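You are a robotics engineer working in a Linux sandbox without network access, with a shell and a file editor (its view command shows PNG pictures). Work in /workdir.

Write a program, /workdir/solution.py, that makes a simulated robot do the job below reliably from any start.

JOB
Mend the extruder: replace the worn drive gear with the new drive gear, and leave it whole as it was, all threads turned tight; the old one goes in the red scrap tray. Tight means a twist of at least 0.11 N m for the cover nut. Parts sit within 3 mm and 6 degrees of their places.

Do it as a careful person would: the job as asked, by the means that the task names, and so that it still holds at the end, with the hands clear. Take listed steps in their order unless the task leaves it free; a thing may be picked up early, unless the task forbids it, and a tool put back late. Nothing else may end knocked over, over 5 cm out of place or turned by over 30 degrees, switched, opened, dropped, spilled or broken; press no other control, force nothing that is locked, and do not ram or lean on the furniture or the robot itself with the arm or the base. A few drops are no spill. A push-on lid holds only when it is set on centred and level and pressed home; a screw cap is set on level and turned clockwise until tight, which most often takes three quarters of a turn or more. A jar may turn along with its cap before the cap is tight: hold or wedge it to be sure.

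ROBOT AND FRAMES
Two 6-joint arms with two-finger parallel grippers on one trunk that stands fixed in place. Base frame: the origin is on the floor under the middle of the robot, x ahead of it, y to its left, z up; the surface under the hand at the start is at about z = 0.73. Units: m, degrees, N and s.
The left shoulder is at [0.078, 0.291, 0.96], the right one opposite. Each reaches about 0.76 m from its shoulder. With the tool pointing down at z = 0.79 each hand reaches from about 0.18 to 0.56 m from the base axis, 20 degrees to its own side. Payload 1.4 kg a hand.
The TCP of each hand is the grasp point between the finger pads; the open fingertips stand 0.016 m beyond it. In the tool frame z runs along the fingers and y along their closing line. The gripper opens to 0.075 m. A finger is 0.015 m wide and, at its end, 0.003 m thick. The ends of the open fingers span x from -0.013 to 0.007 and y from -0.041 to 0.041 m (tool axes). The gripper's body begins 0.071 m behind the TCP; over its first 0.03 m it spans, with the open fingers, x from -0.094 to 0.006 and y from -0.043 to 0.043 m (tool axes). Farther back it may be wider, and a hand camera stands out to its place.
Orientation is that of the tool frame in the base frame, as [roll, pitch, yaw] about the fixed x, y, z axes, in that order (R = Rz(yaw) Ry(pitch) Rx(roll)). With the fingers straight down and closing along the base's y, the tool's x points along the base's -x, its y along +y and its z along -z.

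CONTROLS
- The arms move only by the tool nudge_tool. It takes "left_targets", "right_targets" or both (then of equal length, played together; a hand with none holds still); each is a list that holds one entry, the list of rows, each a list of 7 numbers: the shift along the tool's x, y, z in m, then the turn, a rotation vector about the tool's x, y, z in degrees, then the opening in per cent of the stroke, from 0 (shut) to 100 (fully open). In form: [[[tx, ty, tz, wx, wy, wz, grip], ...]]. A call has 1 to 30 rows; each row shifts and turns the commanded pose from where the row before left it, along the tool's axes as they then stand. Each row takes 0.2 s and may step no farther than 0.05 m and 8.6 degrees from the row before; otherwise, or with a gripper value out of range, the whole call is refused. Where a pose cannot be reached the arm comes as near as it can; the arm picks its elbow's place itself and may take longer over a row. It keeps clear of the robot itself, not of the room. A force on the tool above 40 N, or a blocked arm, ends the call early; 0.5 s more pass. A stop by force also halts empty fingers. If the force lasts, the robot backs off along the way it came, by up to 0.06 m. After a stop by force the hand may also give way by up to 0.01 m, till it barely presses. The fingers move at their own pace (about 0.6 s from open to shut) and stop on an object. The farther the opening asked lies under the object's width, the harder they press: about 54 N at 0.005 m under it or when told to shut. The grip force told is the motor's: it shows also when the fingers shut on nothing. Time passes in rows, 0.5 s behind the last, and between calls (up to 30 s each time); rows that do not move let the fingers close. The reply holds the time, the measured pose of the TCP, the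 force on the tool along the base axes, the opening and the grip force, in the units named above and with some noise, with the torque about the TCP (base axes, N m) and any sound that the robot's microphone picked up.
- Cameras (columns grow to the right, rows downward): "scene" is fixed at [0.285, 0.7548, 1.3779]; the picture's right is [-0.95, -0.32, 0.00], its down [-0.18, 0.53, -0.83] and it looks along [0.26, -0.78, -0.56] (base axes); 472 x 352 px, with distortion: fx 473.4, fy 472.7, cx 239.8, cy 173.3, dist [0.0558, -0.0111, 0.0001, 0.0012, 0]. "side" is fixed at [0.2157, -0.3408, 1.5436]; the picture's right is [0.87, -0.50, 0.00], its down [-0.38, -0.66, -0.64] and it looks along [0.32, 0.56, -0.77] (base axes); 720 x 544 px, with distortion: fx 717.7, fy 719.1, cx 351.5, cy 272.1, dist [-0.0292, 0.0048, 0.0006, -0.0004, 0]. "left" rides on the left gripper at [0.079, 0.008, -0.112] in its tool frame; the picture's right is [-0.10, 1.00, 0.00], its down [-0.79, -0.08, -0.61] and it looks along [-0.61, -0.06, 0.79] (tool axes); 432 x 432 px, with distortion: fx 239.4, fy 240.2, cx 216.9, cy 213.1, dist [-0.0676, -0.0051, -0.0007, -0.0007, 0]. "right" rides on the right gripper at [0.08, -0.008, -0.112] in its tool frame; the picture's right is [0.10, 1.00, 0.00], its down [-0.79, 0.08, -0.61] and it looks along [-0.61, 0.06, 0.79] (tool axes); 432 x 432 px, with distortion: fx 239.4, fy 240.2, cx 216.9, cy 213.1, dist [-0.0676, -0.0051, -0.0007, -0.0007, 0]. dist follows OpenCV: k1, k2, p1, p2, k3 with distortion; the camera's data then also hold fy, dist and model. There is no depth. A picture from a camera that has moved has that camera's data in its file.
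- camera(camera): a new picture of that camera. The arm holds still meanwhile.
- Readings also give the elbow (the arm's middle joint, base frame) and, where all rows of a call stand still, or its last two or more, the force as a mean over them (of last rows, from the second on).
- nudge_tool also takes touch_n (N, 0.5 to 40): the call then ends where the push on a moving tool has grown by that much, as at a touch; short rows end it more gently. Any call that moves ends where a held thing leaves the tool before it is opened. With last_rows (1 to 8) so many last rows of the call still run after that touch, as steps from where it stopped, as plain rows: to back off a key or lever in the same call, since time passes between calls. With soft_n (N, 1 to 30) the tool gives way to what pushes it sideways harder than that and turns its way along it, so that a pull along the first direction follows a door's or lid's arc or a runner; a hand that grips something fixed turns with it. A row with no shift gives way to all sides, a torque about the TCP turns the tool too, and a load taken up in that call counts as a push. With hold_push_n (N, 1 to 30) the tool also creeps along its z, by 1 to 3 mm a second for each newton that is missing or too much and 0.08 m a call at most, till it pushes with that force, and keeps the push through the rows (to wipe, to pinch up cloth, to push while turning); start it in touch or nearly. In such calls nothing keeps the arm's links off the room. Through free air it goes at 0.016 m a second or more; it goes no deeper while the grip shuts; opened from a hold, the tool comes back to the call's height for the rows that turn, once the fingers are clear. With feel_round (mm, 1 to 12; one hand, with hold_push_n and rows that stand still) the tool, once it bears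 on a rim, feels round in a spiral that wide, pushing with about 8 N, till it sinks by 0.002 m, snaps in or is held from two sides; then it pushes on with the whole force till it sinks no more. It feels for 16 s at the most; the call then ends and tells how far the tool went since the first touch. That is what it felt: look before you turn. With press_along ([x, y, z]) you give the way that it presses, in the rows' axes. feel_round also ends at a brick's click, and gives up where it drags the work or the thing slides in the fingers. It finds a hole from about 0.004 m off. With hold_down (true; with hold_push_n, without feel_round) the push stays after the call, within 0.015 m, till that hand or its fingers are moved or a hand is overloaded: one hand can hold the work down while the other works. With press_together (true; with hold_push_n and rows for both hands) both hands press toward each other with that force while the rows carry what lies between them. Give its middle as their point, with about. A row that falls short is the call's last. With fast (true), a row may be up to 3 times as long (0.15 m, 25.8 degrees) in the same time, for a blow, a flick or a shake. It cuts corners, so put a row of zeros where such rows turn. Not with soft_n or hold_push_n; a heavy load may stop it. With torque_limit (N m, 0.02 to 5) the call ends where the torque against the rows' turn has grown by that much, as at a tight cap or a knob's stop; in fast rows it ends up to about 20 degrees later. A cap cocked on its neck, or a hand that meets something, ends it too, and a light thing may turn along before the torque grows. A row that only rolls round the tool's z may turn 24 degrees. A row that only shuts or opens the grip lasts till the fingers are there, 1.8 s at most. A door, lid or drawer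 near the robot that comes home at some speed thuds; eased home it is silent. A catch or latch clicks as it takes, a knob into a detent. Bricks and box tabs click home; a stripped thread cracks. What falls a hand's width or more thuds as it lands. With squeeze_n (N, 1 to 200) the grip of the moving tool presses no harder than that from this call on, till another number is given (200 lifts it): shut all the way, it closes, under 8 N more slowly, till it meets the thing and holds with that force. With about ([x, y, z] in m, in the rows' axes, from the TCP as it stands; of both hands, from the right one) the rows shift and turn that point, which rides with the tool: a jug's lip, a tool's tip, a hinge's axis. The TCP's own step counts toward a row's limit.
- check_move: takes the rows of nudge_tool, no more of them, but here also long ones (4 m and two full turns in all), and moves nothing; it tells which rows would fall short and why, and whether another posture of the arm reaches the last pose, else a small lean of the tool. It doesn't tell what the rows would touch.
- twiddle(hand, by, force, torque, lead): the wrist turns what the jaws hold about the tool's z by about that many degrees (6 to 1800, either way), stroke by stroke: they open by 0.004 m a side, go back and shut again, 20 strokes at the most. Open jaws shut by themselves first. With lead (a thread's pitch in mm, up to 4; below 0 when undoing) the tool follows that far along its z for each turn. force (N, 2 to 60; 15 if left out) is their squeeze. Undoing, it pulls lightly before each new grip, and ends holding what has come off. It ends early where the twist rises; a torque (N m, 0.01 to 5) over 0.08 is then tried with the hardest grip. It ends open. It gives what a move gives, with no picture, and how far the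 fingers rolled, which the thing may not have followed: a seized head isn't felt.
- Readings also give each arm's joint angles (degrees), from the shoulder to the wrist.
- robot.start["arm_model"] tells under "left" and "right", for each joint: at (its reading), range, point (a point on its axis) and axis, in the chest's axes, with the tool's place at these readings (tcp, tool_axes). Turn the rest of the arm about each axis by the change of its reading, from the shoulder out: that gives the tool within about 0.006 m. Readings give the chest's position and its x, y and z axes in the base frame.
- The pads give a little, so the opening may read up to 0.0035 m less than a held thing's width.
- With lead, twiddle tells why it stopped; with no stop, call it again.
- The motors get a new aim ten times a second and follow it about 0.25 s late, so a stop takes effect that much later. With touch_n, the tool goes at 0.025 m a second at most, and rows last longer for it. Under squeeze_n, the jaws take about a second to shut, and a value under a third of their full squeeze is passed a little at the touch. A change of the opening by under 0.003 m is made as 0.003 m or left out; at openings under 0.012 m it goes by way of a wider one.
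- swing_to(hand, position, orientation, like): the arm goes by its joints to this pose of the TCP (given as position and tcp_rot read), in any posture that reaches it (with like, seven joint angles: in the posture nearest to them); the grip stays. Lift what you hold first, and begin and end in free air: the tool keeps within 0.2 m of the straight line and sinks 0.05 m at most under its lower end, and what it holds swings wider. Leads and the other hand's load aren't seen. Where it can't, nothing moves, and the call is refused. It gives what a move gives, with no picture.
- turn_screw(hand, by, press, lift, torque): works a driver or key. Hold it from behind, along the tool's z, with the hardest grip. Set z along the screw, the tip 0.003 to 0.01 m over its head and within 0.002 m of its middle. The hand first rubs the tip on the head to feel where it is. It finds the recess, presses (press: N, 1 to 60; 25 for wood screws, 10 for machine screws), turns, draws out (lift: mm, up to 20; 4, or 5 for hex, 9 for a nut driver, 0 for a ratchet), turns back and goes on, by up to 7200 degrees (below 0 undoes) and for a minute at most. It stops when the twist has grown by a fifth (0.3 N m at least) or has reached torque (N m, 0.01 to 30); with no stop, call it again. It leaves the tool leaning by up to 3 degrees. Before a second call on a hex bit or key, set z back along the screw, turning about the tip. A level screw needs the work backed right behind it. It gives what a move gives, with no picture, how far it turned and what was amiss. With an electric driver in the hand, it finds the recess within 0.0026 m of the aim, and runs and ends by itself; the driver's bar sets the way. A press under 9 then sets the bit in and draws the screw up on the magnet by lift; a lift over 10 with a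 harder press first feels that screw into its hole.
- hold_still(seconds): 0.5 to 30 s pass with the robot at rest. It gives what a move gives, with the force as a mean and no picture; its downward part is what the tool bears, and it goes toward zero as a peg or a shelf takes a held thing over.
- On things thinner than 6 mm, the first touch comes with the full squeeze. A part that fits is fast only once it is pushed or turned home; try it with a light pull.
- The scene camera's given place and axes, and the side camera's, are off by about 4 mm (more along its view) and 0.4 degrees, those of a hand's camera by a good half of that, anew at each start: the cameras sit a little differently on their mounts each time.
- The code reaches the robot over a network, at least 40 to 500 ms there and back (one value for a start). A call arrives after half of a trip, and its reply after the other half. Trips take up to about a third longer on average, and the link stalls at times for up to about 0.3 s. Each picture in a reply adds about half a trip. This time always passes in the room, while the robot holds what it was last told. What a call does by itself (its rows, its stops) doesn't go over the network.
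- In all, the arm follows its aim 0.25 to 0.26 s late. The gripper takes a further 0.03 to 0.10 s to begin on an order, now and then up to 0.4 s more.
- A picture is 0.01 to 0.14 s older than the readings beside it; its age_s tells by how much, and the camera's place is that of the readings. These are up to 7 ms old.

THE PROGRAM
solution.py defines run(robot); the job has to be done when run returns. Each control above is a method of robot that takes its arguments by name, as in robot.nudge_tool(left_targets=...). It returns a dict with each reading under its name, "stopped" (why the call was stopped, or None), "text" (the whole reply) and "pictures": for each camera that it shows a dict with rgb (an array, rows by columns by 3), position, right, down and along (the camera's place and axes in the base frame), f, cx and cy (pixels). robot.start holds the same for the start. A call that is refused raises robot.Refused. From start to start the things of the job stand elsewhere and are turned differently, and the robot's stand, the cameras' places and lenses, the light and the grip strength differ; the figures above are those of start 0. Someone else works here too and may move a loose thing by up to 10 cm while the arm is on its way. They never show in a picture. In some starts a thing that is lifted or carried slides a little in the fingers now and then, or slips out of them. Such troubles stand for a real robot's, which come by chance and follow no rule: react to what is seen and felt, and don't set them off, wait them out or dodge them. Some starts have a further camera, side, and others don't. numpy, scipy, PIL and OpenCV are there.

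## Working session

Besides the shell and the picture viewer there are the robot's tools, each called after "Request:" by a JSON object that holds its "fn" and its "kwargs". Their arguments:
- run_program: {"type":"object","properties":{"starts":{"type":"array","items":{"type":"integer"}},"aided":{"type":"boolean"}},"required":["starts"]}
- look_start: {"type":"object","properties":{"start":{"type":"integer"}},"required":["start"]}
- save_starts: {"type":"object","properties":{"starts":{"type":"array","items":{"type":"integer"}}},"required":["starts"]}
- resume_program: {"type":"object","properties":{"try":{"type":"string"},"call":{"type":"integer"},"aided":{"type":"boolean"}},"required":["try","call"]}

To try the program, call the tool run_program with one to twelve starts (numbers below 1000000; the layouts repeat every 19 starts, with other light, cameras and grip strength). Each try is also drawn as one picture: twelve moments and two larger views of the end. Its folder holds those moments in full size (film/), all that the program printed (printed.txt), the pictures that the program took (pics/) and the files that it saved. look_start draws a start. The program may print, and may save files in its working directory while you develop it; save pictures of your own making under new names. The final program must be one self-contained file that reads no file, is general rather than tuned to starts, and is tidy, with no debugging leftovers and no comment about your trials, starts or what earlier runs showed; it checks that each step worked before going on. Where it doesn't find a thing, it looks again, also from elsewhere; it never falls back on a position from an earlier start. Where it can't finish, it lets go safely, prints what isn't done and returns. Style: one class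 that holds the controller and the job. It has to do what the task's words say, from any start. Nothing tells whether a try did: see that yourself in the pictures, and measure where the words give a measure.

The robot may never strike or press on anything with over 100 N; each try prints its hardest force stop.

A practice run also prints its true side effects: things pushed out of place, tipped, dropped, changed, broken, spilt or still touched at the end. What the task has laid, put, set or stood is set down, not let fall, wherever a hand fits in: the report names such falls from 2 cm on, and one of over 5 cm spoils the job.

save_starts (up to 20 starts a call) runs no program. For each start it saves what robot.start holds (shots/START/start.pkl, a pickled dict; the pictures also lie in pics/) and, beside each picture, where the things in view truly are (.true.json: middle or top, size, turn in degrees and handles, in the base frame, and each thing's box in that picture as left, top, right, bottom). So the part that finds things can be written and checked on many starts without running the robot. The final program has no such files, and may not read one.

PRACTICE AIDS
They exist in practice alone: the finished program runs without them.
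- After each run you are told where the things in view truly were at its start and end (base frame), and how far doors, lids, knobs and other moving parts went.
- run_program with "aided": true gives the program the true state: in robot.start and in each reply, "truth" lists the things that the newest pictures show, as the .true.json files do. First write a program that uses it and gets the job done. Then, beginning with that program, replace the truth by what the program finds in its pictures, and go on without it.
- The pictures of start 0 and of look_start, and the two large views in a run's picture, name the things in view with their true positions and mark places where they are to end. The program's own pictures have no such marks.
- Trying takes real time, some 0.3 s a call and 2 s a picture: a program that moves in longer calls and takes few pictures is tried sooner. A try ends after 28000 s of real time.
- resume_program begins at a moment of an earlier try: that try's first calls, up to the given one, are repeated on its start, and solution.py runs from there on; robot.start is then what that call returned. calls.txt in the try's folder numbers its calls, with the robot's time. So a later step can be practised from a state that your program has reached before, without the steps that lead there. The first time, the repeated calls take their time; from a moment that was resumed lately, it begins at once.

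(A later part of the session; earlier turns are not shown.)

```bash
cd /workdir; sed -n 420,930p mender.py
```

```text
    def visible_edges(self, pose, shapes, things, step):
        eye = inv(pose)[:3, 3]
        outlines = [self.outline(shape, eye, step) for shape in shapes]
        points, ways = (np.vstack(x) for x in zip(*outlines))
        owner = np.repeat(np.arange(len(shapes)), [len(o[0]) for o in outlines])
        seen = ~self.hidden(things, carry(pose, points))
        for k, shape in enumerate(shapes):
            seen &= ~(self.hides(shape, eye, points, 0.5) & (owner != k))
        return points[seen], ways[seen]

    def edges_in_picture(self, picture, pose, points, ways):
        """The points' pixels, the unit normals of their edges, and which of them lie in the picture."""
        points = carry(pose, points)
        pixels = self.project(picture, points)
        along = self.project(picture, points + ways @ pose[:3, :3].T * 0.1) - pixels
        normals = along[:, ::-1] * [1, -1] / (np.linalg.norm(along, axis=1)[:, None] + 1e-12)
        inside = (pixels > 3).all(1) & (pixels < np.array(picture['rgb'].shape[1::-1]) - 4).all(1)
        return pixels, normals, inside & (points[:, 2] > 20) & ((points[:, :2] ** 2).sum(1) < 2.4 * points[:, 2] ** 2)

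    @staticmethod
    def nearest_edges(picture, pixels, normals, reach):
        """The picture's edge across each pixel and its weight. Its exact place is found in linear light."""
        steps = np.arange(-reach - 1.5, reach + 1.51, 0.5)
        image, profiles = picture['rgb'].astype(np.float32), []
        for aside in (-1, 0, 1):
            grid = (pixels[:, None] + normals[:, None] * steps[:, None] + normals[:, None, ::-1] * [-aside, aside]).astype(np.float32)
            profiles.append(cv2.remap(image, grid[..., 0], grid[..., 1], cv2.INTER_CUBIC, borderMode=cv2.BORDER_REPLICATE))
        profile, askew = np.mean(profiles, 0), np.linalg.norm(profiles[2] - profiles[0], axis=2)[:, 2:-2]
        steps, rows = steps[2:-2], np.arange(len(pixels))
        slope = np.linalg.norm(profile[:, 4:] - profile[:, :-4], axis=2)
        peak = (slope[:, 1:-1] >= slope[:, :-2]) & (slope[:, 1:-1] > slope[:, 2:])
        score = peak * np.minimum(slope[:, 1:-1], 60) * np.exp(-(steps[1:-1] / reach) ** 2)
        best = score.argmax(1) + 1
        weight = np.minimum(slope[rows, best], 60) / 60 * (peak.any(1) & (slope[rows, best] > np.maximum(10, 1.1 * askew[rows, best])))
        slope = np.linalg.norm(profile[:, 4:] ** 2 - profile[:, :-4] ** 2, axis=2)
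        best = np.clip(best + np.argmax([slope[rows, best + k] for k in (-1, 0, 1)], 0) - 1, 1, len(steps) - 2)
        a, b, c = (slope[rows, best + k] for k in (-1, 0, 1))
        across = steps[best] + np.clip(0.25 * (a - c) / np.minimum(a - 2 * b + c, -1e-6), -0.4, 0.4)
        return pixels + normals * across[:, None], weight

    def slide_to_match(self, picture, pose, shapes, things, reach):
        """Shifts a pose across the view by up to reach pixels, to where its outline meets most edges."""
        if 'edges' not in picture:
            image = cv2.GaussianBlur(picture['rgb'].astype(np.float32), (0, 0), 0.8)
            dx, dy = cv2.Sobel(image, cv2.CV_32F, 1, 0) / 4, cv2.Sobel(image, cv2.CV_32F, 0, 1) / 4
            slopes = [np.linalg.norm(dx * np.cos(a) + dy * np.sin(a), axis=2) for a in np.arange(8) * np.pi / 8]
            picture['edges'] = [cv2.GaussianBlur(np.clip(slopes[k] - slopes[k - 4], 0, 40), (0, 0), 1.0) for k in range(8)]
        points, ways = self.visible_edges(pose, shapes, things, 2)
        pixels, normals, inside = self.edges_in_picture(picture, pose, points, ways)
        if not inside.any():
            return pose
        maps = [np.pad(edges, reach, constant_values=8) for edges in picture['edges']]
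        kinds = np.round(np.arctan2(normals[inside, 1], normals[inside, 0]) * 8 / np.pi).astype(int) % 8
        score = sum(maps[k][y:y + 2 * reach + 1, x:x + 2 * reach + 1] for (x, y), k in zip(pixels[inside].round().astype(int), kinds))
        best = np.array(np.unravel_index(score.argmax(), score.shape))[::-1] - reach
        middle = carry(pose, points[inside]).mean(0)
        ray = self.rays(picture, self.project(picture, middle) + best)[0]
        return frame(place=ray * np.linalg.norm(middle) / np.linalg.norm(ray) - middle) @ pose

    def fit(self, picture, pose, shapes, things, freedom, expected=None, reaches=(4, 3, 2, 2, 2), step=1.5):
        """Fits a pose in the camera's frame to the picture's edges. Returns it, and the share of its outline that fits.

        freedom is how far it is likely to lie from the expected pose: mm along its axes, then degrees about them.
        """
        expected = pose if expected is None else expected
        offset = inv(expected) @ pose
        state = np.r_[offset[:3, 3], unturn(offset[:3, :3])]
        stiffness = 1 / np.r_[freedom[:3], np.radians(freedom[3:])] ** 2
        for reach in reaches:
            points, ways = self.visible_edges(pose, shapes, things, step)
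            if len(points) < 6:
                return pose, 0.0
            pixels, normals, inside = self.edges_in_picture(picture, pose, points, ways)
            found, weight = self.nearest_edges(picture, pixels, normals, reach)
            weight, scale = weight * inside, max(0.5, reach * 0.3)

            def misses(x):
                return ((self.project(picture, carry(bump(expected, x), points)) - found) * normals).sum(1)

            for _ in range(3):
                miss = misses(state)
                jacobian = np.array([misses(state + d) - miss for d in np.eye(6) * 1e-5]).T * 1e5
                robust = weight / (1 + (miss / scale) ** 2) ** 2 / scale ** 2
                state = state - np.linalg.solve(jacobian.T @ (jacobian * robust[:, None]) + np.diag(stiffness),
                                                jacobian.T @ (robust * miss) + stiffness * state)
            pose = bump(expected, state)
        return pose, ((np.abs(misses(state)) < 0.8) & (weight > 0)).sum() / max(inside.sum(), 20)

    def fit_part(self, picture, pose, part, things, freedom, expected=None):
        """Like fit, from several starts, since one rib or edge is easily taken for the next."""
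        expected, kind = pose if expected is None else expected, part.shapes[0][0]
        others = {'ribbed': [spin(phase) for phase in (7.5, 15, -7.5)], 'box': [shift(0, y, 0) for y in (-7, -3, 3, 7)]}
        fits = (self.fit(picture, pose @ other, part.shapes, things, freedom, expected, (3, 2, 2, 2), 1.0)
                for other in [np.eye(4)] + others.get(kind, []))
        return max(fits, key=lambda result: result[1])

    def find_mount(self, picture):
        """Where the camera truly sits on the hand, from the outline of the fingers."""
        width = self.last['left_width'] * 1e3
        lines = [(np.array(corners) + [0, width / 2, 0]) * [1, k, 1] for k in (-1, 1) for corners in FINGER_EDGES]
        shapes = [('edge', a, b) for corners in lines for a, b in zip(corners, corners[1:])]
        starts = [self.slide_to_match(picture, up(z) @ inv(self.given_mount), shapes, [], 12) for z in (-4, 0, 4)]
        fits = [self.fit(picture, pose, shapes, [], (10, 10, 10, 0.12, 0.12, 0.12), None, (5, 3, 2, 2), 2) for pose in starts]
        return inv(max(fits, key=lambda result: result[1])[0])

    def own_shapes(self):
        """The hand, and what it holds, as things in its camera's way."""
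        hulls = [ConvexHull(corners).equations for corners in self.finger_corners(self.last['left_width'] * 1e3)]
        load = [(inv(self.mount) @ self.holding.held, self.holding.shapes[:1])] if self.holding else []
        return [(inv(self.mount), [('hull', h[:, :3], h[:, 3]) for h in hulls] + [PALM])], load

    def snap(self, picture=None):
        """A picture of the hand camera, with its true pose (eye) and what of the hand and its load is in the way."""
        picture = picture or self.robot.camera(camera='left')['pictures']['left']
        picture['joints'] = self.ik(self.camera_pose(picture) @ inv(self.given_mount))
        picture['eye'] = self.tool(picture['joints']) @ self.mount
        if self.holding:
            self.follow_load(picture, self.holding)
        picture['hand'], picture['load'] = self.own_shapes()
        return picture

    def snap_fixed(self, name, picture=None):
        picture = picture or self.robot.camera(camera=name)['pictures'][name]
        picture.update(eye=self.camera_pose(picture), hand=[], load=[])
        return picture

    def shows(self, picture, points):
        """Which points of the room a picture shows."""
        seen, things = carry(inv(picture['eye']), points), picture['hand'] + picture['load']
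        things += [] if self.extruder is None else [(inv(picture['eye']) @ self.extruder, [BULK])]
        pixels = self.project(picture, seen)
        inside = (seen[:, 2] > 20) & (pixels > 3).all(1) & (pixels < np.array(picture['rgb'].shape[1::-1]) - 4).all(1)
        return inside & ~self.hidden(things, seen, 3)

    def overviews(self, point, radius):
        """Pictures of the table round a point: from the hand, each of what is yet unseen, then from the fixed cameras."""
        if not self.holding and self.opening < 75:
            self.travel(self.raised(self.tool()), 75, False)
        grid = np.array([(x, y, 0) for x in np.linspace(-2, 2, 17) for y in np.linspace(-2, 2, 17)])
        ground, wanted = (*point[:2], TABLE_IN_BASE + 20) + grid * radius, 1 / (1 + np.linalg.norm(grid, axis=1) ** 6)
        centre = shift(*point[:2], TABLE_IN_BASE + 170) @ spin(self.heading(point[:2] - self.arm.points[0, :2]))
        picture, views = dict(self.robot.start['pictures']['left']), []
        picture['hand'], picture['load'] = self.own_shapes()
        for ahead, aside, yaw, lean in product((-240, -160, -80, 0, 60), (-140, -70, 0, 70, 140), (-50, 0, 50), (0, 15, 30)):
            pose = centre @ shift(ahead, aside, 0) @ hand(yaw, lean)
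            if pose[0, 3] > 200 and self.reaches(pose, 30):
                picture['eye'] = pose @ self.mount
                rays = picture['eye'][:3, 3] - ground
                views.append((pose, self.shows(picture, ground) * rays[:, 2] / np.linalg.norm(rays, axis=1) ** 1.5))
        for _ in range(min(4, len(views))):
            pose, shown = views.pop(np.argmax([shown @ wanted for _, shown in views]))
            wanted = np.where(shown > 0, 0.1, 1) * wanted
            self.travel(pose, None if self.holding else 75, False)
            yield self.snap()
        for name in self.fixed_cameras:
            yield self.snap_fixed(name)

    def follow_load(self, picture, part):
        """Refines where the part sits in the fingers. Along the view one picture tells little, so that is averaged."""
        old, fingers = inv(self.mount) @ part.held, self.own_shapes()[0]
        play = (2, 2, 1) if part is self.cover else (0.1, 0.1, 20)
        new, part.quality = self.fit_part(picture, old, part, fingers, (3, 3, 3, *play))
        if part.quality < 0.62:
            moved = self.slide_to_match(picture, old, part.shapes, fingers, 16)
            moved, quality = self.fit_part(picture, moved, part, fingers, (6, 6, 6, 6, 6, play[2]), old)
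            if quality > part.quality + 0.1:
                new, part.quality = moved, quality
        if part.quality < 0.4:
            return
        before, after = carry(old, part.shapes[0][1]), carry(new, part.shapes[0][1])
        ray = before / np.linalg.norm(before)
        along = ray * (ray @ (after - before))
        part.trust = 1 if np.linalg.norm(after - before - along) > 0.8 else part.trust + 1
        part.held = self.mount @ frame(place=-along * (1 - 1 / part.trust)) @ new

    def rescale(self, part, farther):
        """Learns how large the held part looks, given that it is so much farther from the camera than it seemed."""
        middle = part.shapes[0][1]
        ray = carry(part.held, middle) - self.mount[:3, 3]
        share = np.clip(farther, -4, 4) / np.linalg.norm(ray)
        part.shapes = [(kind, at + (at - middle) * share, half * (1 + share)) for kind, at, half in part.shapes]
        part.held = frame(place=ray * share) @ part.held

    # ------------------------------------------------------------------ finding things

    @staticmethod
    def colour_mask(picture, colour):
        if colour not in picture:
            image = cv2.GaussianBlur(picture['rgb'].astype(np.float32) / 255, (0, 0), 0.6)
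            hue, saturation, value = cv2.split(cv2.cvtColor(image, cv2.COLOR_RGB2HSV))
            low, high, least, most = COLOURS[colour]
            picture[colour] = ((hue - low) % 360 < high - low) & (saturation >= least) & (saturation <= most) & (value > 0.12)
        return picture[colour]

    def blobs(self, picture, colour, height):
        """Patches of a colour, laid on a level plane: their middle, their area as seen face on, and their pixels."""
        count, labels, stats, middles = cv2.connectedComponentsWithStats(self.colour_mask(picture, colour).astype(np.uint8))
        for k in range(1, count):
            if stats[k, 4] >= 4:
                middle = self.on_plane(picture, middles[k], height)[0]
                depth = carry(inv(picture['eye']), middle)
                area = stats[k, 4] * (depth[2] / picture['f']) ** 2 * depth[2] / np.linalg.norm(depth)
                yield middle, area, np.argwhere(labels == k)[:, ::-1]

    def in_reach(self, point):
        return np.hypot(*(point[:2] - self.arm.points[0, :2])) < 720 and 150 < point[0] < 650 and point[1] < 550

    def spot_extruder(self, picture):
        """Guesses of the extruder's pose, best first: a blue wheel in the middle of an orange bar."""
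        height = TABLE_IN_BASE - TABLE_Z
        orange = self.colour_mask(picture, 'orange').astype(np.float32)
        grid = np.array([(x, y, 5) for x in range(-40, 41, 4) for y in range(-60, 61, 4)], float)
        bar, beside = (np.abs(grid[:, :2]) < (22, 45)).all(1), (np.abs(grid[:, :2]) > (26, 50)).any(1)
        guesses = []
        for middle, area, _ in self.blobs(picture, 'blue', height + 19):
            if 350 < area < 1500 and self.in_reach(middle):
                poses = [shift(*middle[:2], height) @ spin(yaw) for yaw in range(-90, 90, 3)]
                pixels = self.project(picture, np.array([carry(inv(picture['eye']) @ pose, grid) for pose in poses])).astype(np.float32)
                seen = cv2.remap(orange, pixels[..., 0], pixels[..., 1], cv2.INTER_LINEAR)
                scores = seen[:, bar].mean(1) - seen[:, beside].mean(1)
                guesses.append((scores.max(), poses[scores.argmax()]))
        return [pose for score, pose in sorted(guesses, key=lambda guess: -guess[0]) if score > 0.1]

    def seated(self, pose, parts):
        """Those of the parts that sit on the extruder, as things in the way."""
        return [(pose @ part.seat @ up(part.rise), part.shapes[:1]) for part in parts if part.place == 'seat']

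    def measure_extruder(self, picture, reach, freedom, depths=(0,)):
        """The extruder's pose in the camera's frame and the fit's quality. The cover has play, so the body counts."""
< truncated lines 231-283 >
...               return

    def over_extruder(self, point, margin=0):
        return (np.abs(carry(inv(self.extruder), point)[:2]) < np.array([24, 45]) + margin).all()

    def over_tray(self, point):
        return self.tray is not None and (np.abs(carry(inv(self.tray.pose), point)[:2]) < self.tray.half).all()

    def floor_at(self, point):
        """The height of the board, or of the table beside it."""
        on_board = (np.abs(carry(inv(self.extruder), point) - BOARD[1]) < BOARD[2])[:2].all()
        return self.extruder[2, 3] + (BOARD_Z if on_board else TABLE_Z)

    def under(self, point):
        """Where a part would come to rest below a point."""
        if self.over_extruder(point):
            return np.r_[point[:2], self.extruder[2, 3] + (8 if self.cover.place == 'seat' else -17)]
        return np.r_[point[:2], self.floor_at(point) + 4 * self.over_tray(point)]

    def standing(self, but=None):
        """All that is known to stand on the table: pairs of a pose and shapes."""
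        things = [(self.extruder, BODY + self.path_shapes + [MOTOR])] + self.seated(self.extruder, self.parts)
        things += [(self.tray.pose, self.tray.walls)] if self.tray else []
        return things + [(part.pose, part.shapes[:1]) for part in self.parts if part.place == 'loose' and part is not but]

    def spot_tray(self, picture):
        """The tray as the picture shows it, or None."""
        floor = self.extruder[2, 3] + BOARD_Z
        patches = sorted((patch for patch in self.blobs(picture, 'red', floor + 11) if patch[1] > 200 and self.in_reach(patch[0])),
                         key=lambda patch: -patch[1])
        if not patches:
            return None
        pixels = np.vstack([pixels for middle, _, pixels in patches if np.linalg.norm(middle - patches[0][0]) < 90])
        hull = cv2.convexHull(pixels.astype(np.float32))
        rim, foot = (self.on_plane(picture, hull, floor + z)[:, :2].astype(np.float32) for z in (22, 0))
        area, outline = cv2.intersectConvexConvex(cv2.convexHull(rim), cv2.convexHull(foot))
        if not 4500 < area < 11000:
            return None
        middle, (length, width), yaw = cv2.minAreaRect(outline)
        walls = [wall for k in (-1, 1) for wall in (box((k * (length / 2 - 3), 0, 11), (6, width, 22)),
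                                                   box((0, k * (width / 2 - 3), 11), (length, 6, 22)))]
        tray = SimpleNamespace(pose=shift(*middle, floor) @ spin(yaw), half=np.array([length, width]) / 2, walls=walls)
        rim = np.array([(*(tray.half + 5) * side, 22) for side in product(np.linspace(-1, 1, 5), repeat=2)])
        tray.whole = bool(picture['hand']) and self.shows(picture, carry(tray.pose, rim)).all()
        return tray

    def find_tray(self, pictures=()):
        """Updates the tray's place, from a view of the whole of it if one can be had. Returns the picture."""
        for _ in range(3):
            views = self.overviews(self.tray.pose[:3, 3], 90) if self.tray else chain(pictures, self.overviews(self.extruder[:3, 3], 250))
            tray, picture = next(((tray, picture) for picture in views for tray in [self.spot_tray(picture)] if tray), (None, None))
            if tray is None:
                raise RuntimeError('the scrap tray is not to be found')
            self.tray = tray
            if tray.whole:
                break
        return picture

    def sees_scrap(self, picture):
        """Whether something dark, as large as a gear, lies amid the tray's red."""
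        grid = np.array([(x, y, 14) for x in np.arange(-60, 61, 1.5) for y in np.arange(-60, 61, 1.5)])
        points = carry(inv(picture['eye']) @ self.tray.pose, grid)
        pixels = self.project(picture, points).astype(np.float32)
        dark = (~self.colour_mask(picture, 'red') & (picture['rgb'].max(2) < 150)).astype(np.float32)
        seen = cv2.remap(dark, pixels[None, :, 0], pixels[None, :, 1], cv2.INTER_NEAREST)[0] > 0
        inside = (np.abs(grid[:, :2]) < self.tray.half - 7).all(1) & ~self.hidden(picture['hand'], points, 2)
        return (seen & inside).sum() * 1.5 ** 2 > 70

    def spot_coloured(self, picture, part):
        """Points where patches of the part's colour lie about, the likeliest first."""
        size, places = np.prod(2 * part.shapes[0][2][1:]) * (1.5 if part is not self.cover else 4), []
        for middle, area, pixels in self.blobs(picture, part.colour, self.extruder[2, 3] + BOARD_Z + 5):
            if 0.15 * size < area < 2.5 * size and self.in_reach(middle):
                top = self.on_plane(picture, pixels.mean(0), self.under(self.extruder[:3, 3])[2] + 7)[0]
                behind = self.hidden([(inv(picture['eye']) @ self.extruder, [BULK])], carry(inv(picture['eye']), middle)[None], 4)[0]
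                place = top if self.over_extruder(top) else self.on_plane(picture, pixels.mean(0), self.floor_at(middle) + 7)[0]
                places.append((abs(np.log(area / size)) + 2 * behind, self.under(place)))
        return [point for _, point in sorted(places, key=lambda place: place[0])]

    def spot_steel(self, picture, part):
        """The same for a part that has no colour of its own: its outline is tried all over the table."""
        others = [pose[:3, 3] for pose, shapes in self.standing(part) if len(shapes) == 1]
        matches, places = [], []
        for point in (self.under(np.array([x, y, 0.0])) for x in range(165, 650, 30) for y in range(-285, 550, 30)):
            seen = carry(inv(picture['eye']), point)
            if self.in_reach(point) and seen[2] < picture['f'] * 1.8 and (np.abs(seen[:2]) < 0.85 * seen[2]).all():
                matches.append(self.match(picture, part, shift(*point), int(18 * picture['f'] / seen[2]), 1))
        for pose, quality in sorted(matches, key=lambda match: -match[1]):
            if quality > 0.45 and all(np.hypot(*(pose[:3, 3] - other)[:2]) > 16 for other in others + places):
                places.append(self.under(pose[:3, 3]))
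        return places

    def match(self, picture, part, guess, reach, lift):
        """Fits a thing that lies free, up to reach pixels from a guess; lift is how well its height is known."""
        eye, middle = picture['eye'], part.shapes[0][1]
        near = [(inv(eye) @ pose, shapes) for pose, shapes in self.standing(part) if np.hypot(*(pose - guess)[:2, 3]) < 160]
        things = picture['hand'] + picture['load'] + near
        pose = self.slide_to_match(picture, inv(eye) @ guess, part.shapes, things, reach)
        place = self.on_plane(picture, self.project(picture, carry(pose, middle)), carry(guess, middle)[2])[0]
        guess = frame(place=place - carry(guess, middle)) @ guess
        axes, tilt = np.abs(guess[:3, :3].T), 4 if part is self.cover else 0.3
        freedom = np.r_[axes @ (10, 10, lift), (axes @ (tilt, tilt, 20))[:2], 20]
        pose, quality = self.fit_part(picture, inv(eye) @ guess, part, things, freedom)
        points, ways = self.visible_edges(pose, part.shapes, [], 2)
        shown = self.edges_in_picture(picture, pose, points, ways)[2] & ~self.hidden(things, carry(pose, points))
        quality *= min(1, shown.mean() / 0.6) * self.colour_match(picture, part, pose, things)
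        pose = eye @ pose
        return (pose if part.shapes[0][0] == 'box' else pose @ spin(-yaw_of(inv(guess) @ pose))), quality

    def pixels_of(self, picture, points):
        """Rows and columns of those points, in the camera's frame, that lie in the picture."""
        pixels = self.project(picture, points).round().astype(int)
        return tuple(pixels[((pixels >= 0) & (pixels < picture['rgb'].shape[1::-1])).all(1)].T[::-1])

    def colour_match(self, picture, part, pose, things):
        """How well a part shows its colour, from 0 to 1. Steel mirrors what is round it, so there it counts little."""
        middle, half = part.shapes[0][1:]
        points = carry(pose, middle + half * list(product(np.linspace(-0.6, 0.6, 4), repeat=3)))
        seen = self.colour_mask(picture, part.colour)[self.pixels_of(picture, points[~self.hidden(things, points)])]
        share = min(1, 4 * seen.sum() / max(len(seen), 12))
        return 0.8 + 0.2 * share if 'steel' in part.colour else share

    @staticmethod
    def turned_over(part):
        return part.pose @ up(2 * part.shapes[0][1][2]) @ spin(180, 1)

    def upside_down(self, picture, part):
        """Whether a nut or the wheel is seen to lie the other way round than its pose says. Only its underside has a bore."""
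        eye = carry(inv(part.pose), picture['eye'][:3, 3]) - part.shapes[0][1]
        if part not in self.knobs or abs(eye[2]) < 0.3 * np.linalg.norm(eye):
            return False
        pose = inv(picture['eye']) @ (self.turned_over(part) if eye[2] > 0 else part.pose)
        circle = np.array([spin(angle)[0, :3] for angle in range(0, 360, 15)])
        centre, ring = (picture['rgb'][self.pixels_of(picture, carry(pose, radius * circle))][:, 2] for radius in (0.8, 5.5))
        return len(centre) == len(ring) > 0 and (eye[2] > 0) == (centre.min() < 0.45 * np.median(ring))

    def measure_loose(self, picture, part, guesses, reach, lift, least=0.42):
        """Updates the pose of a part that lies free, from the best of the guesses. False where none fits."""
        pose, part.quality = max((self.match(picture, part, guess, reach, lift) for guess in guesses), key=lambda match: match[1])
        taken = any(np.linalg.norm((pose - other)[:3, 3]) < 9 for other, shapes in self.standing(part) if len(shapes) == 1)
        found = part.quality > least and not taken and sum(np.linalg.norm(pose[:2, 3] - place) < 8 for place in part.mirages) < 2
        if found:
            part.pose = pose
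        return found

    def inspect(self, part, point):
        """Looks closely for a part near a point, and at how it lies. False where it isn't there."""
        views = (self.plan_grasp(point + (0, 0, part.hold + height), part.width + 18, part, room=8) for height in (28, 60, 100))
        view = next((view for view in views if view is not None), None)
        if view is None:
            return False
        self.travel(view, part.width + 18, False)
        picture, (_, middle, half) = self.snap(), part.shapes[0]
        if part is self.cover:
            stances = [spin(yaw_of(part.pose) + yaw) for yaw in range(-90, 90, 10)]
        else:
            lying = [up(half[0]) @ spin(yaw) @ spin(90, 1) @ up(-middle[2]) for yaw in range(0, 360 if part in self.nuts else 180, 15)]
            stances = [np.eye(4)] + lying + [up(middle[2] + half[2]) @ spin(180, 1)] * (part in self.nuts)
        guesses = [shift(*point) @ stance for stance in stances]
        seat = self.extruder @ part.seat
        if self.over_extruder(point, 10):
            guesses += [seat @ up(rise) for rise in np.linspace(0, part.entry, 4)]
            guesses += [seat @ up(part.entry) @ spin(tilt, axis) for tilt in (-12, 12) for axis in (0, 1)]
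        if not self.measure_loose(picture, part, guesses, 26, 3, 0.55):
            return False
        if self.upside_down(picture, part):
            part.pose = self.turned_over(part)
        off = inv(seat) @ part.pose
        highest = part.entry + 2 if part in self.knobs else 4
        on_pin = np.hypot(*off[:2, 3]) < 3.5 and -4 < off[2, 3] < highest and tilt_of(off) < 8
        part.place, part.grounded = 'seat' if on_pin else 'loose', False
        if part is self.wheel:
            part.rise = np.clip(off[2, 3], 0, part.entry)
        elif part in self.nuts and not on_pin:
            part.rise = THREAD_LENGTH
        return True

    def find(self, part):
        """Looks for a lost part where it was last, and then all round."""
        last = None if part.pose is None else self.under(carry(part.pose, part.shapes[0][1]))
        if last is not None and self.inspect(part, last):
            return
        if part is self.worn and self.sees_scrap(self.find_tray()):
            part.place = 'tray'
            return
        tried = []
        for picture in self.overviews(*((self.extruder[:3, 3] - (80, 0, 0), 220) if last is None else (last, 130))):
            points = (self.spot_steel if 'steel' in part.colour else self.spot_coloured)(picture, part)
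            for point in [p for p in points if sum(np.linalg.norm(p - old) < 12 for old in tried) < 2][:3]:
                tried.append(point)
                if self.inspect(part, point):
                    return
        raise RuntimeError(f'the {part.name} is not to be found')

    # ------------------------------------------------------------------ planning

    def clearance(self, pose, width, but=None):
        """How near the hand and its line of sight come to the things on the table, 15 mm at most."""
        faces = [corners[[k, k + 2, k + 4, k + 6]] for corners in self.finger_corners(width) for k in (0, 1)]
        fingers = np.vstack([np.linspace(np.linspace(a, b, 5), np.linspace(c, d, 5), 7).reshape(-1, 3) for a, b, c, d in faces])
        cube = np.array([(x, y, z) for x in np.linspace(-1, 1, 5) for y in np.linspace(-1, 1, 5) for z in (-1, 0, 0.76)])
        housings = carry(pose, np.vstack([middle + cube * half for _, middle, half in (PALM, CAMERA)]))
        points = np.vstack([carry(pose, fingers), carry(pose, np.linspace(self.mount[:3, 3], np.zeros(3), 12)), housings])
        least = min(15, housings[:, 2].min() - self.floor_at(pose[:3, 3]))
        for place, shapes in self.standing(but):
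            local = carry(inv(place), points)
            least = min(least, *((np.abs(local - middle) - half).max(1).min() for _, middle, half in shapes))
        return least

    def plan_grasp(self, point, width, but=None, yaws=None, leans=None, room=1):
        """The tool's pose at a grasp point: in reach, clear of the rest, and leaning as little as may be. Or None."""
        natural = self.heading(point[:2] - self.arm.points[0, :2])
        yaws = natural + np.arange(-90, 91, 15) if yaws is None else yaws
        leans, options = leans or range(self.lean, self.lean + 19, 6), []
        for lean in leans:
            for yaw in yaws:
                pose = shift(*point) @ hand(yaw, lean)
                clear = self.clearance(pose, width, but)
                if clear > room:
                    options.append((abs(lean - leans[0]) + abs((yaw - natural + 180) % 360 - 180) / 15 - 1.5 * clear, pose))
        options.sort(key=lambda option: option[0])
        return next((pose for spare in (30, 16) for _, pose in options
                     if self.reaches(pose, spare) and self.reaches(up(60) @ pose, 10)), None)

    def stroke_range(self, nut):
        """The span of the hand's yaw at a nut: wide, but with the elbow well bent, where the arm is most exact."""
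        point = up(nut.hold + 20) @ frame(place=(self.extruder @ nut.seat)[:3, 3])
        low = high = 5 * round(self.heading(point[:2, 3] - self.arm.points[0, :2]) / 5)
        while high - low < 165:
```

```bash
cd /workdir; sed -n 930,1425p mender.py
```

```text
        while high - low < 165:
            spare = 26 if high - low < 80 else 37
            wider = tuple(yaw + k * self.reaches(point @ hand(yaw + k, self.lean), spare) for yaw, k in ((low, -5), (high, 5)))
            if wider == (low, high):
                break
            low, high = wider
        if high - low < 50:
            raise RuntimeError(f'the {nut.name} is out of reach')
        return int(low), int(high)

    def seat_yaw(self, part):
        """The hand's yaw for work at a part's seat, in the extruder's frame."""
        if part in self.nuts:
            return np.mean(self.stroke_range(part)) - yaw_of(self.extruder)
        for yaw in part.yaws:
            if all(self.reaches(self.extruder @ part.seat @ up(part.hold + z) @ hand(yaw, self.lean), 14) for z in (0, 50)):
                return yaw
        raise RuntimeError(f'the seat of the {part.name} is out of reach')

    def choose_spot(self, picture, part, leans):
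        """Picks a clear, even spot to set a part down on. The steel nuts show best on a coloured ground."""
        image = cv2.medianBlur(picture['rgb'], 7).astype(np.float32)
        disc = np.array([(x, y, 0) for x in np.arange(-1, 1.01, 0.125) for y in np.arange(-1, 1.01, 0.125) if x * x + y * y <= 1])
        radius = {other.name: np.hypot(*other.shapes[0][2][:2]) + (6 if other is self.cover else 14) for other in self.parts}
        taken = [(self.extruder[:3, 3], 62), (self.tray.pose[:3, 3], 64)]
        for other in self.parts:
            if other is not part and (other.pose is not None or other.spot is not None):
                taken.append((other.spot if other.pose is None else other.pose[:3, 3], radius[other.name]))
        radius, options = radius[part.name], []
        for x in range(-220, 41, 15):
            for y in range(-120, 261, 15):
                point = self.under(self.extruder[:3, 3] + (x, y, 0))
                room = min(np.hypot(*(point - other)[:2]) - size - radius for other, size in taken)
                edges = np.array([(1, 0, 0), (-1, 0, 0), (0, 1, 0), (0, -1, 0)]) * (radius + 10)
                if room < 0 or any(self.floor_at(point + edge) != point[2] for edge in edges):
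                    continue
                pixels = self.project(picture, carry(inv(picture['eye']), point + disc * radius)).astype(np.float32)
                seen = self.shows(picture, point + disc * radius)
                if seen.mean() > 0.9:
                    colours = cv2.remap(image, pixels[None, :, 0], pixels[None, :, 1], cv2.INTER_LINEAR)[0][seen]
                    usual = np.median(colours, 0)
                    uneven = np.abs(colours - usual).max() / usual.max()
                    grey = max(0, 0.3 - np.ptp(usual) / usual.max()) * (part in self.nuts)
                    options.append((np.hypot(x, y) + 600 * max(0, uneven - 0.25) + 500 * grey - min(room, 15), point))
        for _, point in sorted(options, key=lambda option: option[0]):
            if self.plan_grasp(point + (0, 0, part.hold), part.width + 16, part, leans=leans, room=8) is not None:
                part.spot = point
                return
        raise RuntimeError(f'no free place for the {part.name}')

    def view_of_table(self):
        return next(self.overviews(self.extruder[:3, 3] + (-110, 70, 0), 130))

    # ------------------------------------------------------------------ handling loose parts

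    def close_on(self, part, pose):
        """Shuts the fingers on a part that stands at pose."""
        opening = self.opening
        self.send([part.width - 7])
        if not self.grips(part):
            self.send([opening])
            part.mirages += [] if part.place == 'seat' else [pose[:2, 3]]
            self.lose(part, pose)
        part.held = inv(self.tool()) @ pose
        part.held[1, 3] = 0

    def let_go(self, place, opening=14):
        """Opens the fingers where they are, and rises clear."""
        part, self.holding, pose = self.holding, None, self.tool()
        part.place, part.pose, part.grounded = place, level(pose @ part.held), True
        self.send([self.order(pose), part.width + opening] + [self.order(up(z) @ pose) for z in (4, 9, 15, 22, 30)])

    def set_down(self, pose):
        """Lowers the held part from over the tool's pose till the ground bears it, and the tool follows no more."""
        self.glide(up(-1) @ pose, 3)
        for depth in (5, 9, 13, 17, 21):
            before = self.tool()[2, 3]
            self.glide(up(-depth) @ pose, 4)
            if before - self.tool()[2, 3] < 2 and self.tool()[2, 3] - pose[2, 3] + depth > 2.5:
                return
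        raise LookupError(f'no ground under the {self.holding.name}')

    def park(self, part):
        """Sets the held part down on its spot."""
        if part.spot is None or self.plan_grasp(part.spot + (0, 0, part.hold), part.width + 16, leans=[self.lean]) is None:
            self.choose_spot(self.view_of_table(), part, [self.lean])
        grasp = self.plan_grasp(part.spot + (0, 0, part.hold), part.width + 16, leans=[self.lean])
        for travelled in (False, True):
            pose = shift(*part.spot) @ spin(yaw_of(grasp) - yaw_of(inv(part.held))) @ inv(part.held)
            if not travelled:
                self.travel(up(12) @ pose)
                self.snap()
        self.set_down(pose)
        self.let_go('loose')

    def pick_up(self, part, point, yaws, leans=None):
        """Grasps a loose part at a point, following it in the pictures. The first yaw keeps it the right way round."""
        choices = [yaws] if yaws is None or part in (self.gear, self.worn) else [yaws[:1], yaws]
        plans = (self.plan_grasp(point, part.width + extra, part, choice, leans, room)
                 for extra, room in ((18, 1), (8, -6)) for choice in choices)
        grasp = next((plan for plan in plans if plan is not None), None)
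        if grasp is None:
            raise RuntimeError(f'the {part.name} is out of reach')
        if part is self.cover:
            grasp = part.pose @ inv(level(part.pose)) @ grasp
        opening = part.width + (18 if self.clearance(grasp, part.width + 18, part) > 1 else 8)
        approach, lift = inv(part.pose) @ grasp, 0.1 if part.grounded else 3
        self.travel(up(28) @ grasp, opening)
        for attempt in range(5):
            picture = self.snap()
            seen = self.measure_loose(picture, part, [part.pose], 8 if attempt else 24, lift)
            if seen and self.upside_down(picture, part):
                part.pose = self.turned_over(part)
                raise LookupError(f'the {part.name} lies the other way round')
            if not (seen or attempt or part.doubted):
                part.doubted = True  # once it is found anew, the fingers decide
                self.lose(part, part.pose)
            error = gap(self.tool(), part.pose @ approach)
            if np.hypot(*error[:2]) < 1.8 and abs(error[2]) < 1.5:
                break
            self.settle(part.pose @ approach)
        part.doubted = False
        self.close_on(part, part.pose)
        if self.measure_loose(self.snap(), part, [part.pose], 6, lift):
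            part.held = inv(self.tool()) @ part.pose
        part.place, part.trust, self.holding = 'hand', 1, part

    def tip_over(self, part):
        """Gives a round part a quarter turn: picks it up leaning far back, and sets it down leaning forward."""
        forward, (_, middle, half) = (-35, -30, -25), part.shapes[0]

        def lowest(pose):
            return carry(pose, middle)[2] - half[0] * np.hypot(*pose[:2, 2]) - half[2] * abs(pose[2, 2])

        self.choose_spot(self.view_of_table(), part, forward)
        point = np.r_[carry(part.pose, middle)[:2], lowest(part.pose) + 18]
        yaws = None if tilt_of(part.pose) > 135 else self.heading(part.pose[:2, 2]) + np.array([180, 0])
        self.pick_up(part, point, yaws, (40, 35, 30))
        pose = self.plan_grasp(part.spot + (0, 0, part.hold), part.width + 16, leans=forward)
        pose = up(part.spot[2] - lowest(pose @ part.held)) @ pose
        self.travel(up(12) @ pose)
        self.set_down(pose)
        self.let_go('lost')
        self.find(part)

    def fetch(self, part):
        """Picks a loose part up, the right way up."""
        for _ in range(5):
            if tilt_of(part.pose) < 35:
                yaws = yaw_of(part.pose) + self.seat_yaw(part) + np.array([0, 180]) if part is self.cover else None
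                return self.pick_up(part, part.pose[:3, 3] + (0, 0, part.hold), yaws)
            self.tip_over(part)
        raise RuntimeError(f'the {part.name} does not stay upright')

    # ------------------------------------------------------------------ handling at the extruder

    def on_pin(self, part):
        return self.extruder @ part.seat @ up(part.rise)

    def at_seat(self, part, rise, yaw):
        """The tool's pose that holds the part so high over its seat; a round part is turned to give the hand that yaw."""
        tool = inv(part.held)
        extra = yaw - yaw_of(tool)
        return self.extruder @ part.seat @ up(rise) @ spin(180 * round(extra / 180) if part is self.cover else extra) @ tool

    def reach_seat(self, part):
        """Brings the open fingers round a part that sits on the extruder."""
        grasp = self.on_pin(part) @ up(part.hold) @ hand(self.seat_yaw(part), self.lean)
        self.travel(up(24) @ grasp, part.width + 13)
        self.look()
        self.align(lambda: grasp, 1.5)

    def take_hold(self, part):
        """Shuts the fingers on a part that sits on the extruder, and learns how it lies in them."""
        self.close_on(part, self.on_pin(part))
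        rest, picture = self.rest, self.sight(0.3)[0]
        known = inv(self.tool()) @ self.on_pin(part)
        self.rest, part.held, part.trust = rest, known, 0
        part.place, self.holding = 'hand', part
        self.follow_load(picture, part)
        if not part.sized:
            ray = carry(inv(self.mount) @ known, part.shapes[0][1])
            seen = carry(inv(self.mount) @ part.held, part.shapes[0][1])
            self.rescale(part, 0.7 * (np.linalg.norm(ray) - np.linalg.norm(seen)))
            part.sized = True

    def rise_of(self, part):
        """Looks where the held part is, from its seat. The extruder may give way to it, so that corrects no aim."""
        rest = self.rest
        self.sight(1)
        place, self.rest = (inv(self.extruder @ part.seat) @ self.tool() @ part.held)[:3, 3], rest
        return place

    def pull(self, part, height):
        """Draws the held part up lightly. Where it holds fast, and the extruder comes along, it goes back: False."""
        start, before = self.tool(), self.rise_of(part)[2]
        self.glide(up(height) @ start)
        if self.rise_of(part)[2] - before > 0.4 * height:
            return True
        self.glide(start)
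        return False

    def stroke(self, nut, start, end, squeeze=5.5, **options):
        """Goes back to one yaw with open fingers and turns a nut to the other. Ends with the fingers shut on it."""
        axis = frame(place=self.on_pin(nut)[:3, 3]) @ up(nut.hold - 1)

        def arc(a, b):
            return [self.order(axis @ hand(yaw, self.lean)) for yaw in np.linspace(a, b, int(np.ceil(abs(b - a) / 22)) + 1)[1:]]

        self.holding, nut.place = None, 'seat'
        back = [nut.width + 10] + arc(yaw_of(self.tool()), start) + [self.order(axis @ hand(start, self.lean))] * 2
        if options:  # a limit counts from the load at the start of its call
            self.send(back)
            back = []
        done = self.send(back + [nut.width - squeeze] + arc(start, end), **options)
        if not self.grips(nut):
            self.lose(nut, self.on_pin(nut))
        turned = (end if done else yaw_of(self.tool())) - start
        nut.rise = np.clip(nut.rise + turned / THREAD_TURN * THREAD_LENGTH, 0, THREAD_LENGTH)
        return done

    def unscrew(self, nut):
        """Turns a nut till it lifts off. A free nut that is let go may catch again, so one stroke spans the thread's end."""
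        low, high = self.stroke_range(nut)
        last = min(high - low, 130)
        for _ in range(2 * THREAD_TURN // (high - low)):
            before_last = (1 - nut.rise / THREAD_LENGTH) * THREAD_TURN - 0.6 * last
            if before_last < 12:
                break
            self.stroke(nut, low, min(high, low + before_last), 5.5 if nut.rise else 12)
        start = (low + high - last) / 2
        for attempt in range(THREAD_TURN // last):
            if self.stroke(nut, start, start + last, 12, **({'torque_limit': 0.2} if attempt else {})):
                self.take_hold(nut)
                if self.pull(nut, 9):
                    return
            elif attempt:  # it has caught again, and only comes free after a turn inward
                self.stroke(nut, start + 50, start)
        raise RuntimeError(f'the {nut.name} does not come off')

    def lift_off(self, part):
        """Takes a part off its pin and holds it clear of the extruder."""
        self.reach_seat(part)
        self.take_hold(part)
        if part in self.nuts:
            return self.unscrew(part)
        if part is self.wheel and not any(self.pull(part, height) for height in (16, 20, 24)):
            raise RuntimeError('the feed wheel does not come off')
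        self.glide(self.at_seat(part, part.entry + 7, self.seat_yaw(part)), 2.5)

    def offer(self, part, yaw, attempt):
        """Lowers the held part on its pin; from the second attempt on it also feels round for it."""
        depth = THREAD_LENGTH if part in self.nuts else part.entry - 6

        def hover():
            return self.at_seat(part, part.entry + 6, yaw)

        if attempt == 0 or np.linalg.norm(gap(hover(), self.tool()) * [1, 1, 1, 0, 0, 50]) > 15:
            self.travel(up(16) @ hover())
            self.look()
        self.align(hover, 1.2)
        if attempt:
            touch = self.at_seat(part, part.entry - 2, yaw)
            self.glide(touch, 2)
            angles = np.arange(30) * 0.8 + attempt
            radii = np.sin(np.linspace(0, np.pi, 30)) * min(2 + 0.75 * attempt, 5.5)
            self.send([self.order(shift(r * np.cos(a), r * np.sin(a), 0) @ touch, 0.6, 0.7 * (-1) ** k)
                       for k, (a, r) in enumerate(zip(angles, radii))])
        self.glide(self.at_seat(part, depth, yaw), 1.5, 1.0)

    def learn_from_miss(self, part, place):
        """The held part has stood on top of its pin: that tells its height, and so its distance from the camera."""
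        ray = carry(self.tool() @ part.held, part.shapes[0][1]) - (self.tool() @ self.mount)[:3, 3]
        self.rescale(part, 0.6 * np.clip(part.entry - place[2], -2, 2) * np.linalg.norm(ray) / ray[2])

    def slide_home(self, part, yaw):
        """Takes a gear or the cover down its pin. False where it doesn't get to its seat."""
        self.glide(self.at_seat(part, 0, yaw), 2, 1.5)
        if self.rise_of(part)[2] > 3:
            self.glide(self.at_seat(part, part.entry + 6, yaw), 3)
            return False
        return True

    def press_home(self, part):
        """Pushes the wheel straight down its shaft. False where it isn't fast afterwards."""
        for pushes in (np.r_[np.linspace(2, 28, 14), 28, 28], np.linspace(28, 0, 6)):
            pose = self.tool()
            self.send([self.order(pose, push) for push in pushes])
        self.glide(self.tool())
        return self.rise_of(part)[2] < 2.5 and not self.pull(part, 5)

    def catch_thread(self, nut):
        """Turns the held nut a little way on. False where a light pull then takes it off."""
        low, start = self.stroke_range(nut)[0], self.tool()
        axis, angle = frame(place=(start @ nut.held)[:3, 3]), min(yaw_of(start) - low, 70)
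        self.send([self.order(axis @ spin(-yaw) @ inv(axis) @ start, 1.5, 0.3 * (-1) ** k) for k, yaw in enumerate(np.linspace(0, angle, 11))])
        if self.pull(nut, 7):
            return False
        nut.rise = THREAD_LENGTH * (1 - angle / THREAD_TURN)
        return True

    def tighten(self, nut, low):
        """Turns on in small steps with the hardest grip. True once the twist reads tight twice running."""
        axis = frame(place=(self.extruder @ nut.seat)[:3, 3])
        self.send([0])
        pose, readings = self.tool(), []
        for yaw in np.arange(6, yaw_of(pose) - low, 6):
            self.send([self.order(axis @ spin(-yaw) @ inv(axis) @ pose)] * 3)
            readings.append(self.last['left_moment'][2])
            if len(readings) > 1 and min(readings[-2:]) > TIGHT - 0.04 and readings[-1] > TIGHT:
                return True
        return False

    def screw_down(self, nut):
        """Turns a nut that has caught its thread till it is tight. One that binds early sits askew, and comes off again."""
        self.reach_seat(nut)
        low, high = self.stroke_range(nut)
        for _ in range(int(1.6 * THREAD_TURN / (high - low)) + 3):
            if nut.rise > 0.3 * THREAD_LENGTH:
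                self.stroke(nut, high, low)
                if self.last['left_moment'][2] > 0.22:
                    self.unscrew(nut)
                    raise LookupError(f'the {nut.name} sat askew')
            elif not self.stroke(nut, high, low, 12, torque_limit=0.18) and self.tighten(nut, low):
                nut.held, self.holding = inv(self.tool()) @ self.on_pin(nut), nut
                return self.let_go('seat', 10)
        nut.rise = THREAD_LENGTH
        self.send([nut.width + 10])
        self.lose(nut, self.on_pin(nut))

    # ------------------------------------------------------------------ the job

    def calibrate(self, guess):
        """Learns the extruder's pose and the arm's offsets from several views. False where the guess was wrong."""
        self.extruder, views = guess, []
        natural = self.heading(guess[:2, 3] - self.arm.points[0, :2])

        def misses(x):
            extruder = frame(place=x[6:9]) @ guess @ spin(np.degrees(x[9]))
            errors = [gap(self.fk(joints + x[:6]) @ shift(*x[10:]), extruder @ tool) / np.repeat([0.7, 0.014], 3) for joints, tool in views]
            return np.r_[np.ravel(errors), x / np.r_[[0.04] * 6, 20, 20, 4, 0.1, 3, 3, 3]]

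        for back, height, yaw, lean in ((30, 110, 0, 10), (0, 65, 0, 20), (15, 60, 75, 20), (15, 60, -75, 20), (60, 60, -20, 26)):
            self.travel(frame(place=self.extruder[:3, 3]) @ spin(natural) @ shift(-back, 0, height) @ hand(yaw, lean), 75)
            picture = self.snap()
            if not views:
                self.extruder = guess = (self.spot_extruder(picture) or [guess])[0]
            pose, quality = self.measure_extruder(picture, 24, (15, 15, 15, 3, 3, 5))
            if quality > 0.5:
                views.append((picture['joints'], inv(pose) @ inv(self.mount)))
                x = least_squares(misses, np.zeros(13), x_scale=[0.01] * 6 + [1, 1, 1, 0.01, 1, 1, 1]).x
                self.offsets, self.fingers = x[:6], shift(*x[10:])
                self.extruder = frame(place=x[6:9]) @ guess @ spin(np.degrees(x[9]))
            elif not views and not back:
                return False
        return len(views) > 2

    def survey(self, _):
        """Finds the extruder and the tray, and picks spots for the parts."""
        self.park_right_arm()
        first = [self.snap_fixed(name, self.robot.start['pictures'][name]) for name in self.fixed_cameras]
        pictures = chain(first, self.overviews(self.read()[:3, 3] + (180, 0, 0), 200))
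        if not any(self.calibrate(guess) for picture in pictures for guess in self.spot_extruder(picture)[:1]):
            raise RuntimeError('the extruder is not to be found')
        while self.lean < 32 and not any(self.reaches(self.extruder @ up(68) @ hand(yaw, self.lean), 38) for yaw in self.cover.yaws):
            self.lean += 2  # leaning back brings the wrist nearer
        self.find_tray(first)
        view = self.view_of_table()
        self.gear.pose = next((shift(*point) for picture in (view, *first) for point in self.spot_coloured(picture, self.gear)
                               if not self.over_extruder(point, 15)), None)
        for part in (self.cover, *self.nuts, self.wheel):
            self.choose_spot(view, part, [self.lean])

    def take(self, part):
        """Gets a part into the fingers, wherever it is."""
        if part.place == 'seat':
            self.lift_off(part)
        elif part.place != 'hand':
            self.fetch(part)

    def take_off(self, part):
        if part.place != 'loose' or self.over_extruder(part.pose[:3, 3], 10):
            self.take(part)
            self.park(part)

    def learn_filament_path(self):
        """Sees on which side of the shaft the filament runs, now that the cover is off."""
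        self.travel(self.extruder @ up(50) @ hand(self.seat_yaw(self.worn) / 2, self.lean), 75, False)
        picture, fits = self.snap(), []
        for half_turn in (np.eye(4), spin(180)):
            self.path_shapes = [(kind, carry(half_turn, middle), half) for kind, middle, half in FILAMENT_PATH]
            fits.append((self.measure_extruder(picture, 14, (3, 3, 3, 1, 1, 2))[1], self.path_shapes))
        self.path_shapes = max(fits, key=lambda fit: fit[0])[1]

    def plan_drop(self, part):
        """The tool's pose for setting the held part down in the tray, on the tray's near side."""
        slack = np.maximum(self.tray.half - 33, 0)
        near = np.clip(carry(inv(self.tray.pose), self.arm.points[0])[:2], -slack, slack)
        point = carry(self.tray.pose, (*near, 4 + part.hold))
        pose = self.plan_grasp(point, part.width + 8, leans=range(self.lean, 48, 5), room=0)
        if pose is None:
            raise RuntimeError('the tray is out of reach')
        return up(point[2] - part.hold - (pose @ part.held)[2, 3]) @ pose

    def scrap(self, part):
        if not self.path_shapes:
            self.learn_filament_path()
        if part.place == 'tray' or part.place == 'loose' and self.over_tray(part.pose[:3, 3]):
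            part.place = 'tray'
            return
        self.take(part)
        for _ in range(3):
            self.find_tray()
            pose = self.plan_drop(part)
            self.travel(up(30) @ pose)
            tray = self.spot_tray(self.snap())
            if tray and np.linalg.norm(gap(tray.pose, self.tray.pose)[:3]) < 20:
                break
        self.settle(up(10) @ pose)
        self.set_down(pose)
        self.let_go('tray', 8)
        if not self.sees_scrap(self.find_tray()):
            self.lose(part, part.pose)

    def drive_home(self, part, yaw):
        """Makes the held part fast, once it is lowered on its pin. False where it is not on."""
        place = self.rise_of(part)
        if part in self.nuts:
            if self.catch_thread(part):
                return True
        elif place[2] < part.entry - 2.5:
            return self.press_home(part) if part is self.wheel else self.slide_home(part, yaw)
        self.learn_from_miss(part, place)
        return False

    def set_on(self, part):
        """Sets a part on its pin. After many misses it is set down, to be grasped afresh."""
        yaw, on_pin = self.seat_yaw(part) + 25 * (part in self.nuts), part.place == 'seat'
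        if on_pin:
            self.reach_seat(part)
            self.take_hold(part)
        elif part.place != 'hand':
            self.fetch(part)
        for attempt in range(7):
            if attempt or not on_pin:
                self.offer(part, yaw, attempt)
            if self.drive_home(part, yaw):
                return self.let_go('seat', 10)
        self.park(part)
        self.lose(part, part.pose)

    def put_on(self, part):
        if part.place != 'seat' or part is self.wheel or part.rise == THREAD_LENGTH:
            self.set_on(part)
        if part in self.nuts:
            self.screw_down(part)
        part.rise = 0

    def do(self, step, part):
        """Does a step, and takes it up again from where things lie when its part gets away."""
        for _ in range(10):
            try:
                if part and part.place == 'lost':
                    self.find(part)
                return getattr(self, step)(part)
            except LookupError as trouble:
                print(f'Trying again: {trouble}.')
        raise RuntimeError('too many attempts')

    def withdraw(self):
        """Sets down or lets go what is held, and takes the hand clear."""
        if self.holding and self.over_extruder(self.tool()[:3, 3]) and self.rise_of(self.holding)[2] < self.holding.entry - 2:
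            self.let_go('seat', 10)
        elif self.holding:
            self.park(self.holding)
        self.send([self.opening + 10])
        self.travel(frame(self.tool()[:3, :3], (*self.tool()[:2, 3], TABLE_IN_BASE + 200)), None, False)

    def run(self):
        troubles = RuntimeError, LookupError, self.robot.Refused
        try:
            while self.steps:
                self.do(*self.steps[0])
                self.steps.pop(0)
            print('The extruder is mended.')
        except troubles as trouble:
            left = (step.replace('_', ' ') + (f' the {part.name}' if part else '') for step, part in self.steps)
            print(f'Stopped: {trouble}. Not done:', ', '.join(left))
        try:
            self.withdraw()
        except troubles as trouble:
            print(f'The hand is not clear: {trouble}.')


def run(robot):
    ExtruderRepair(robot).run()
```

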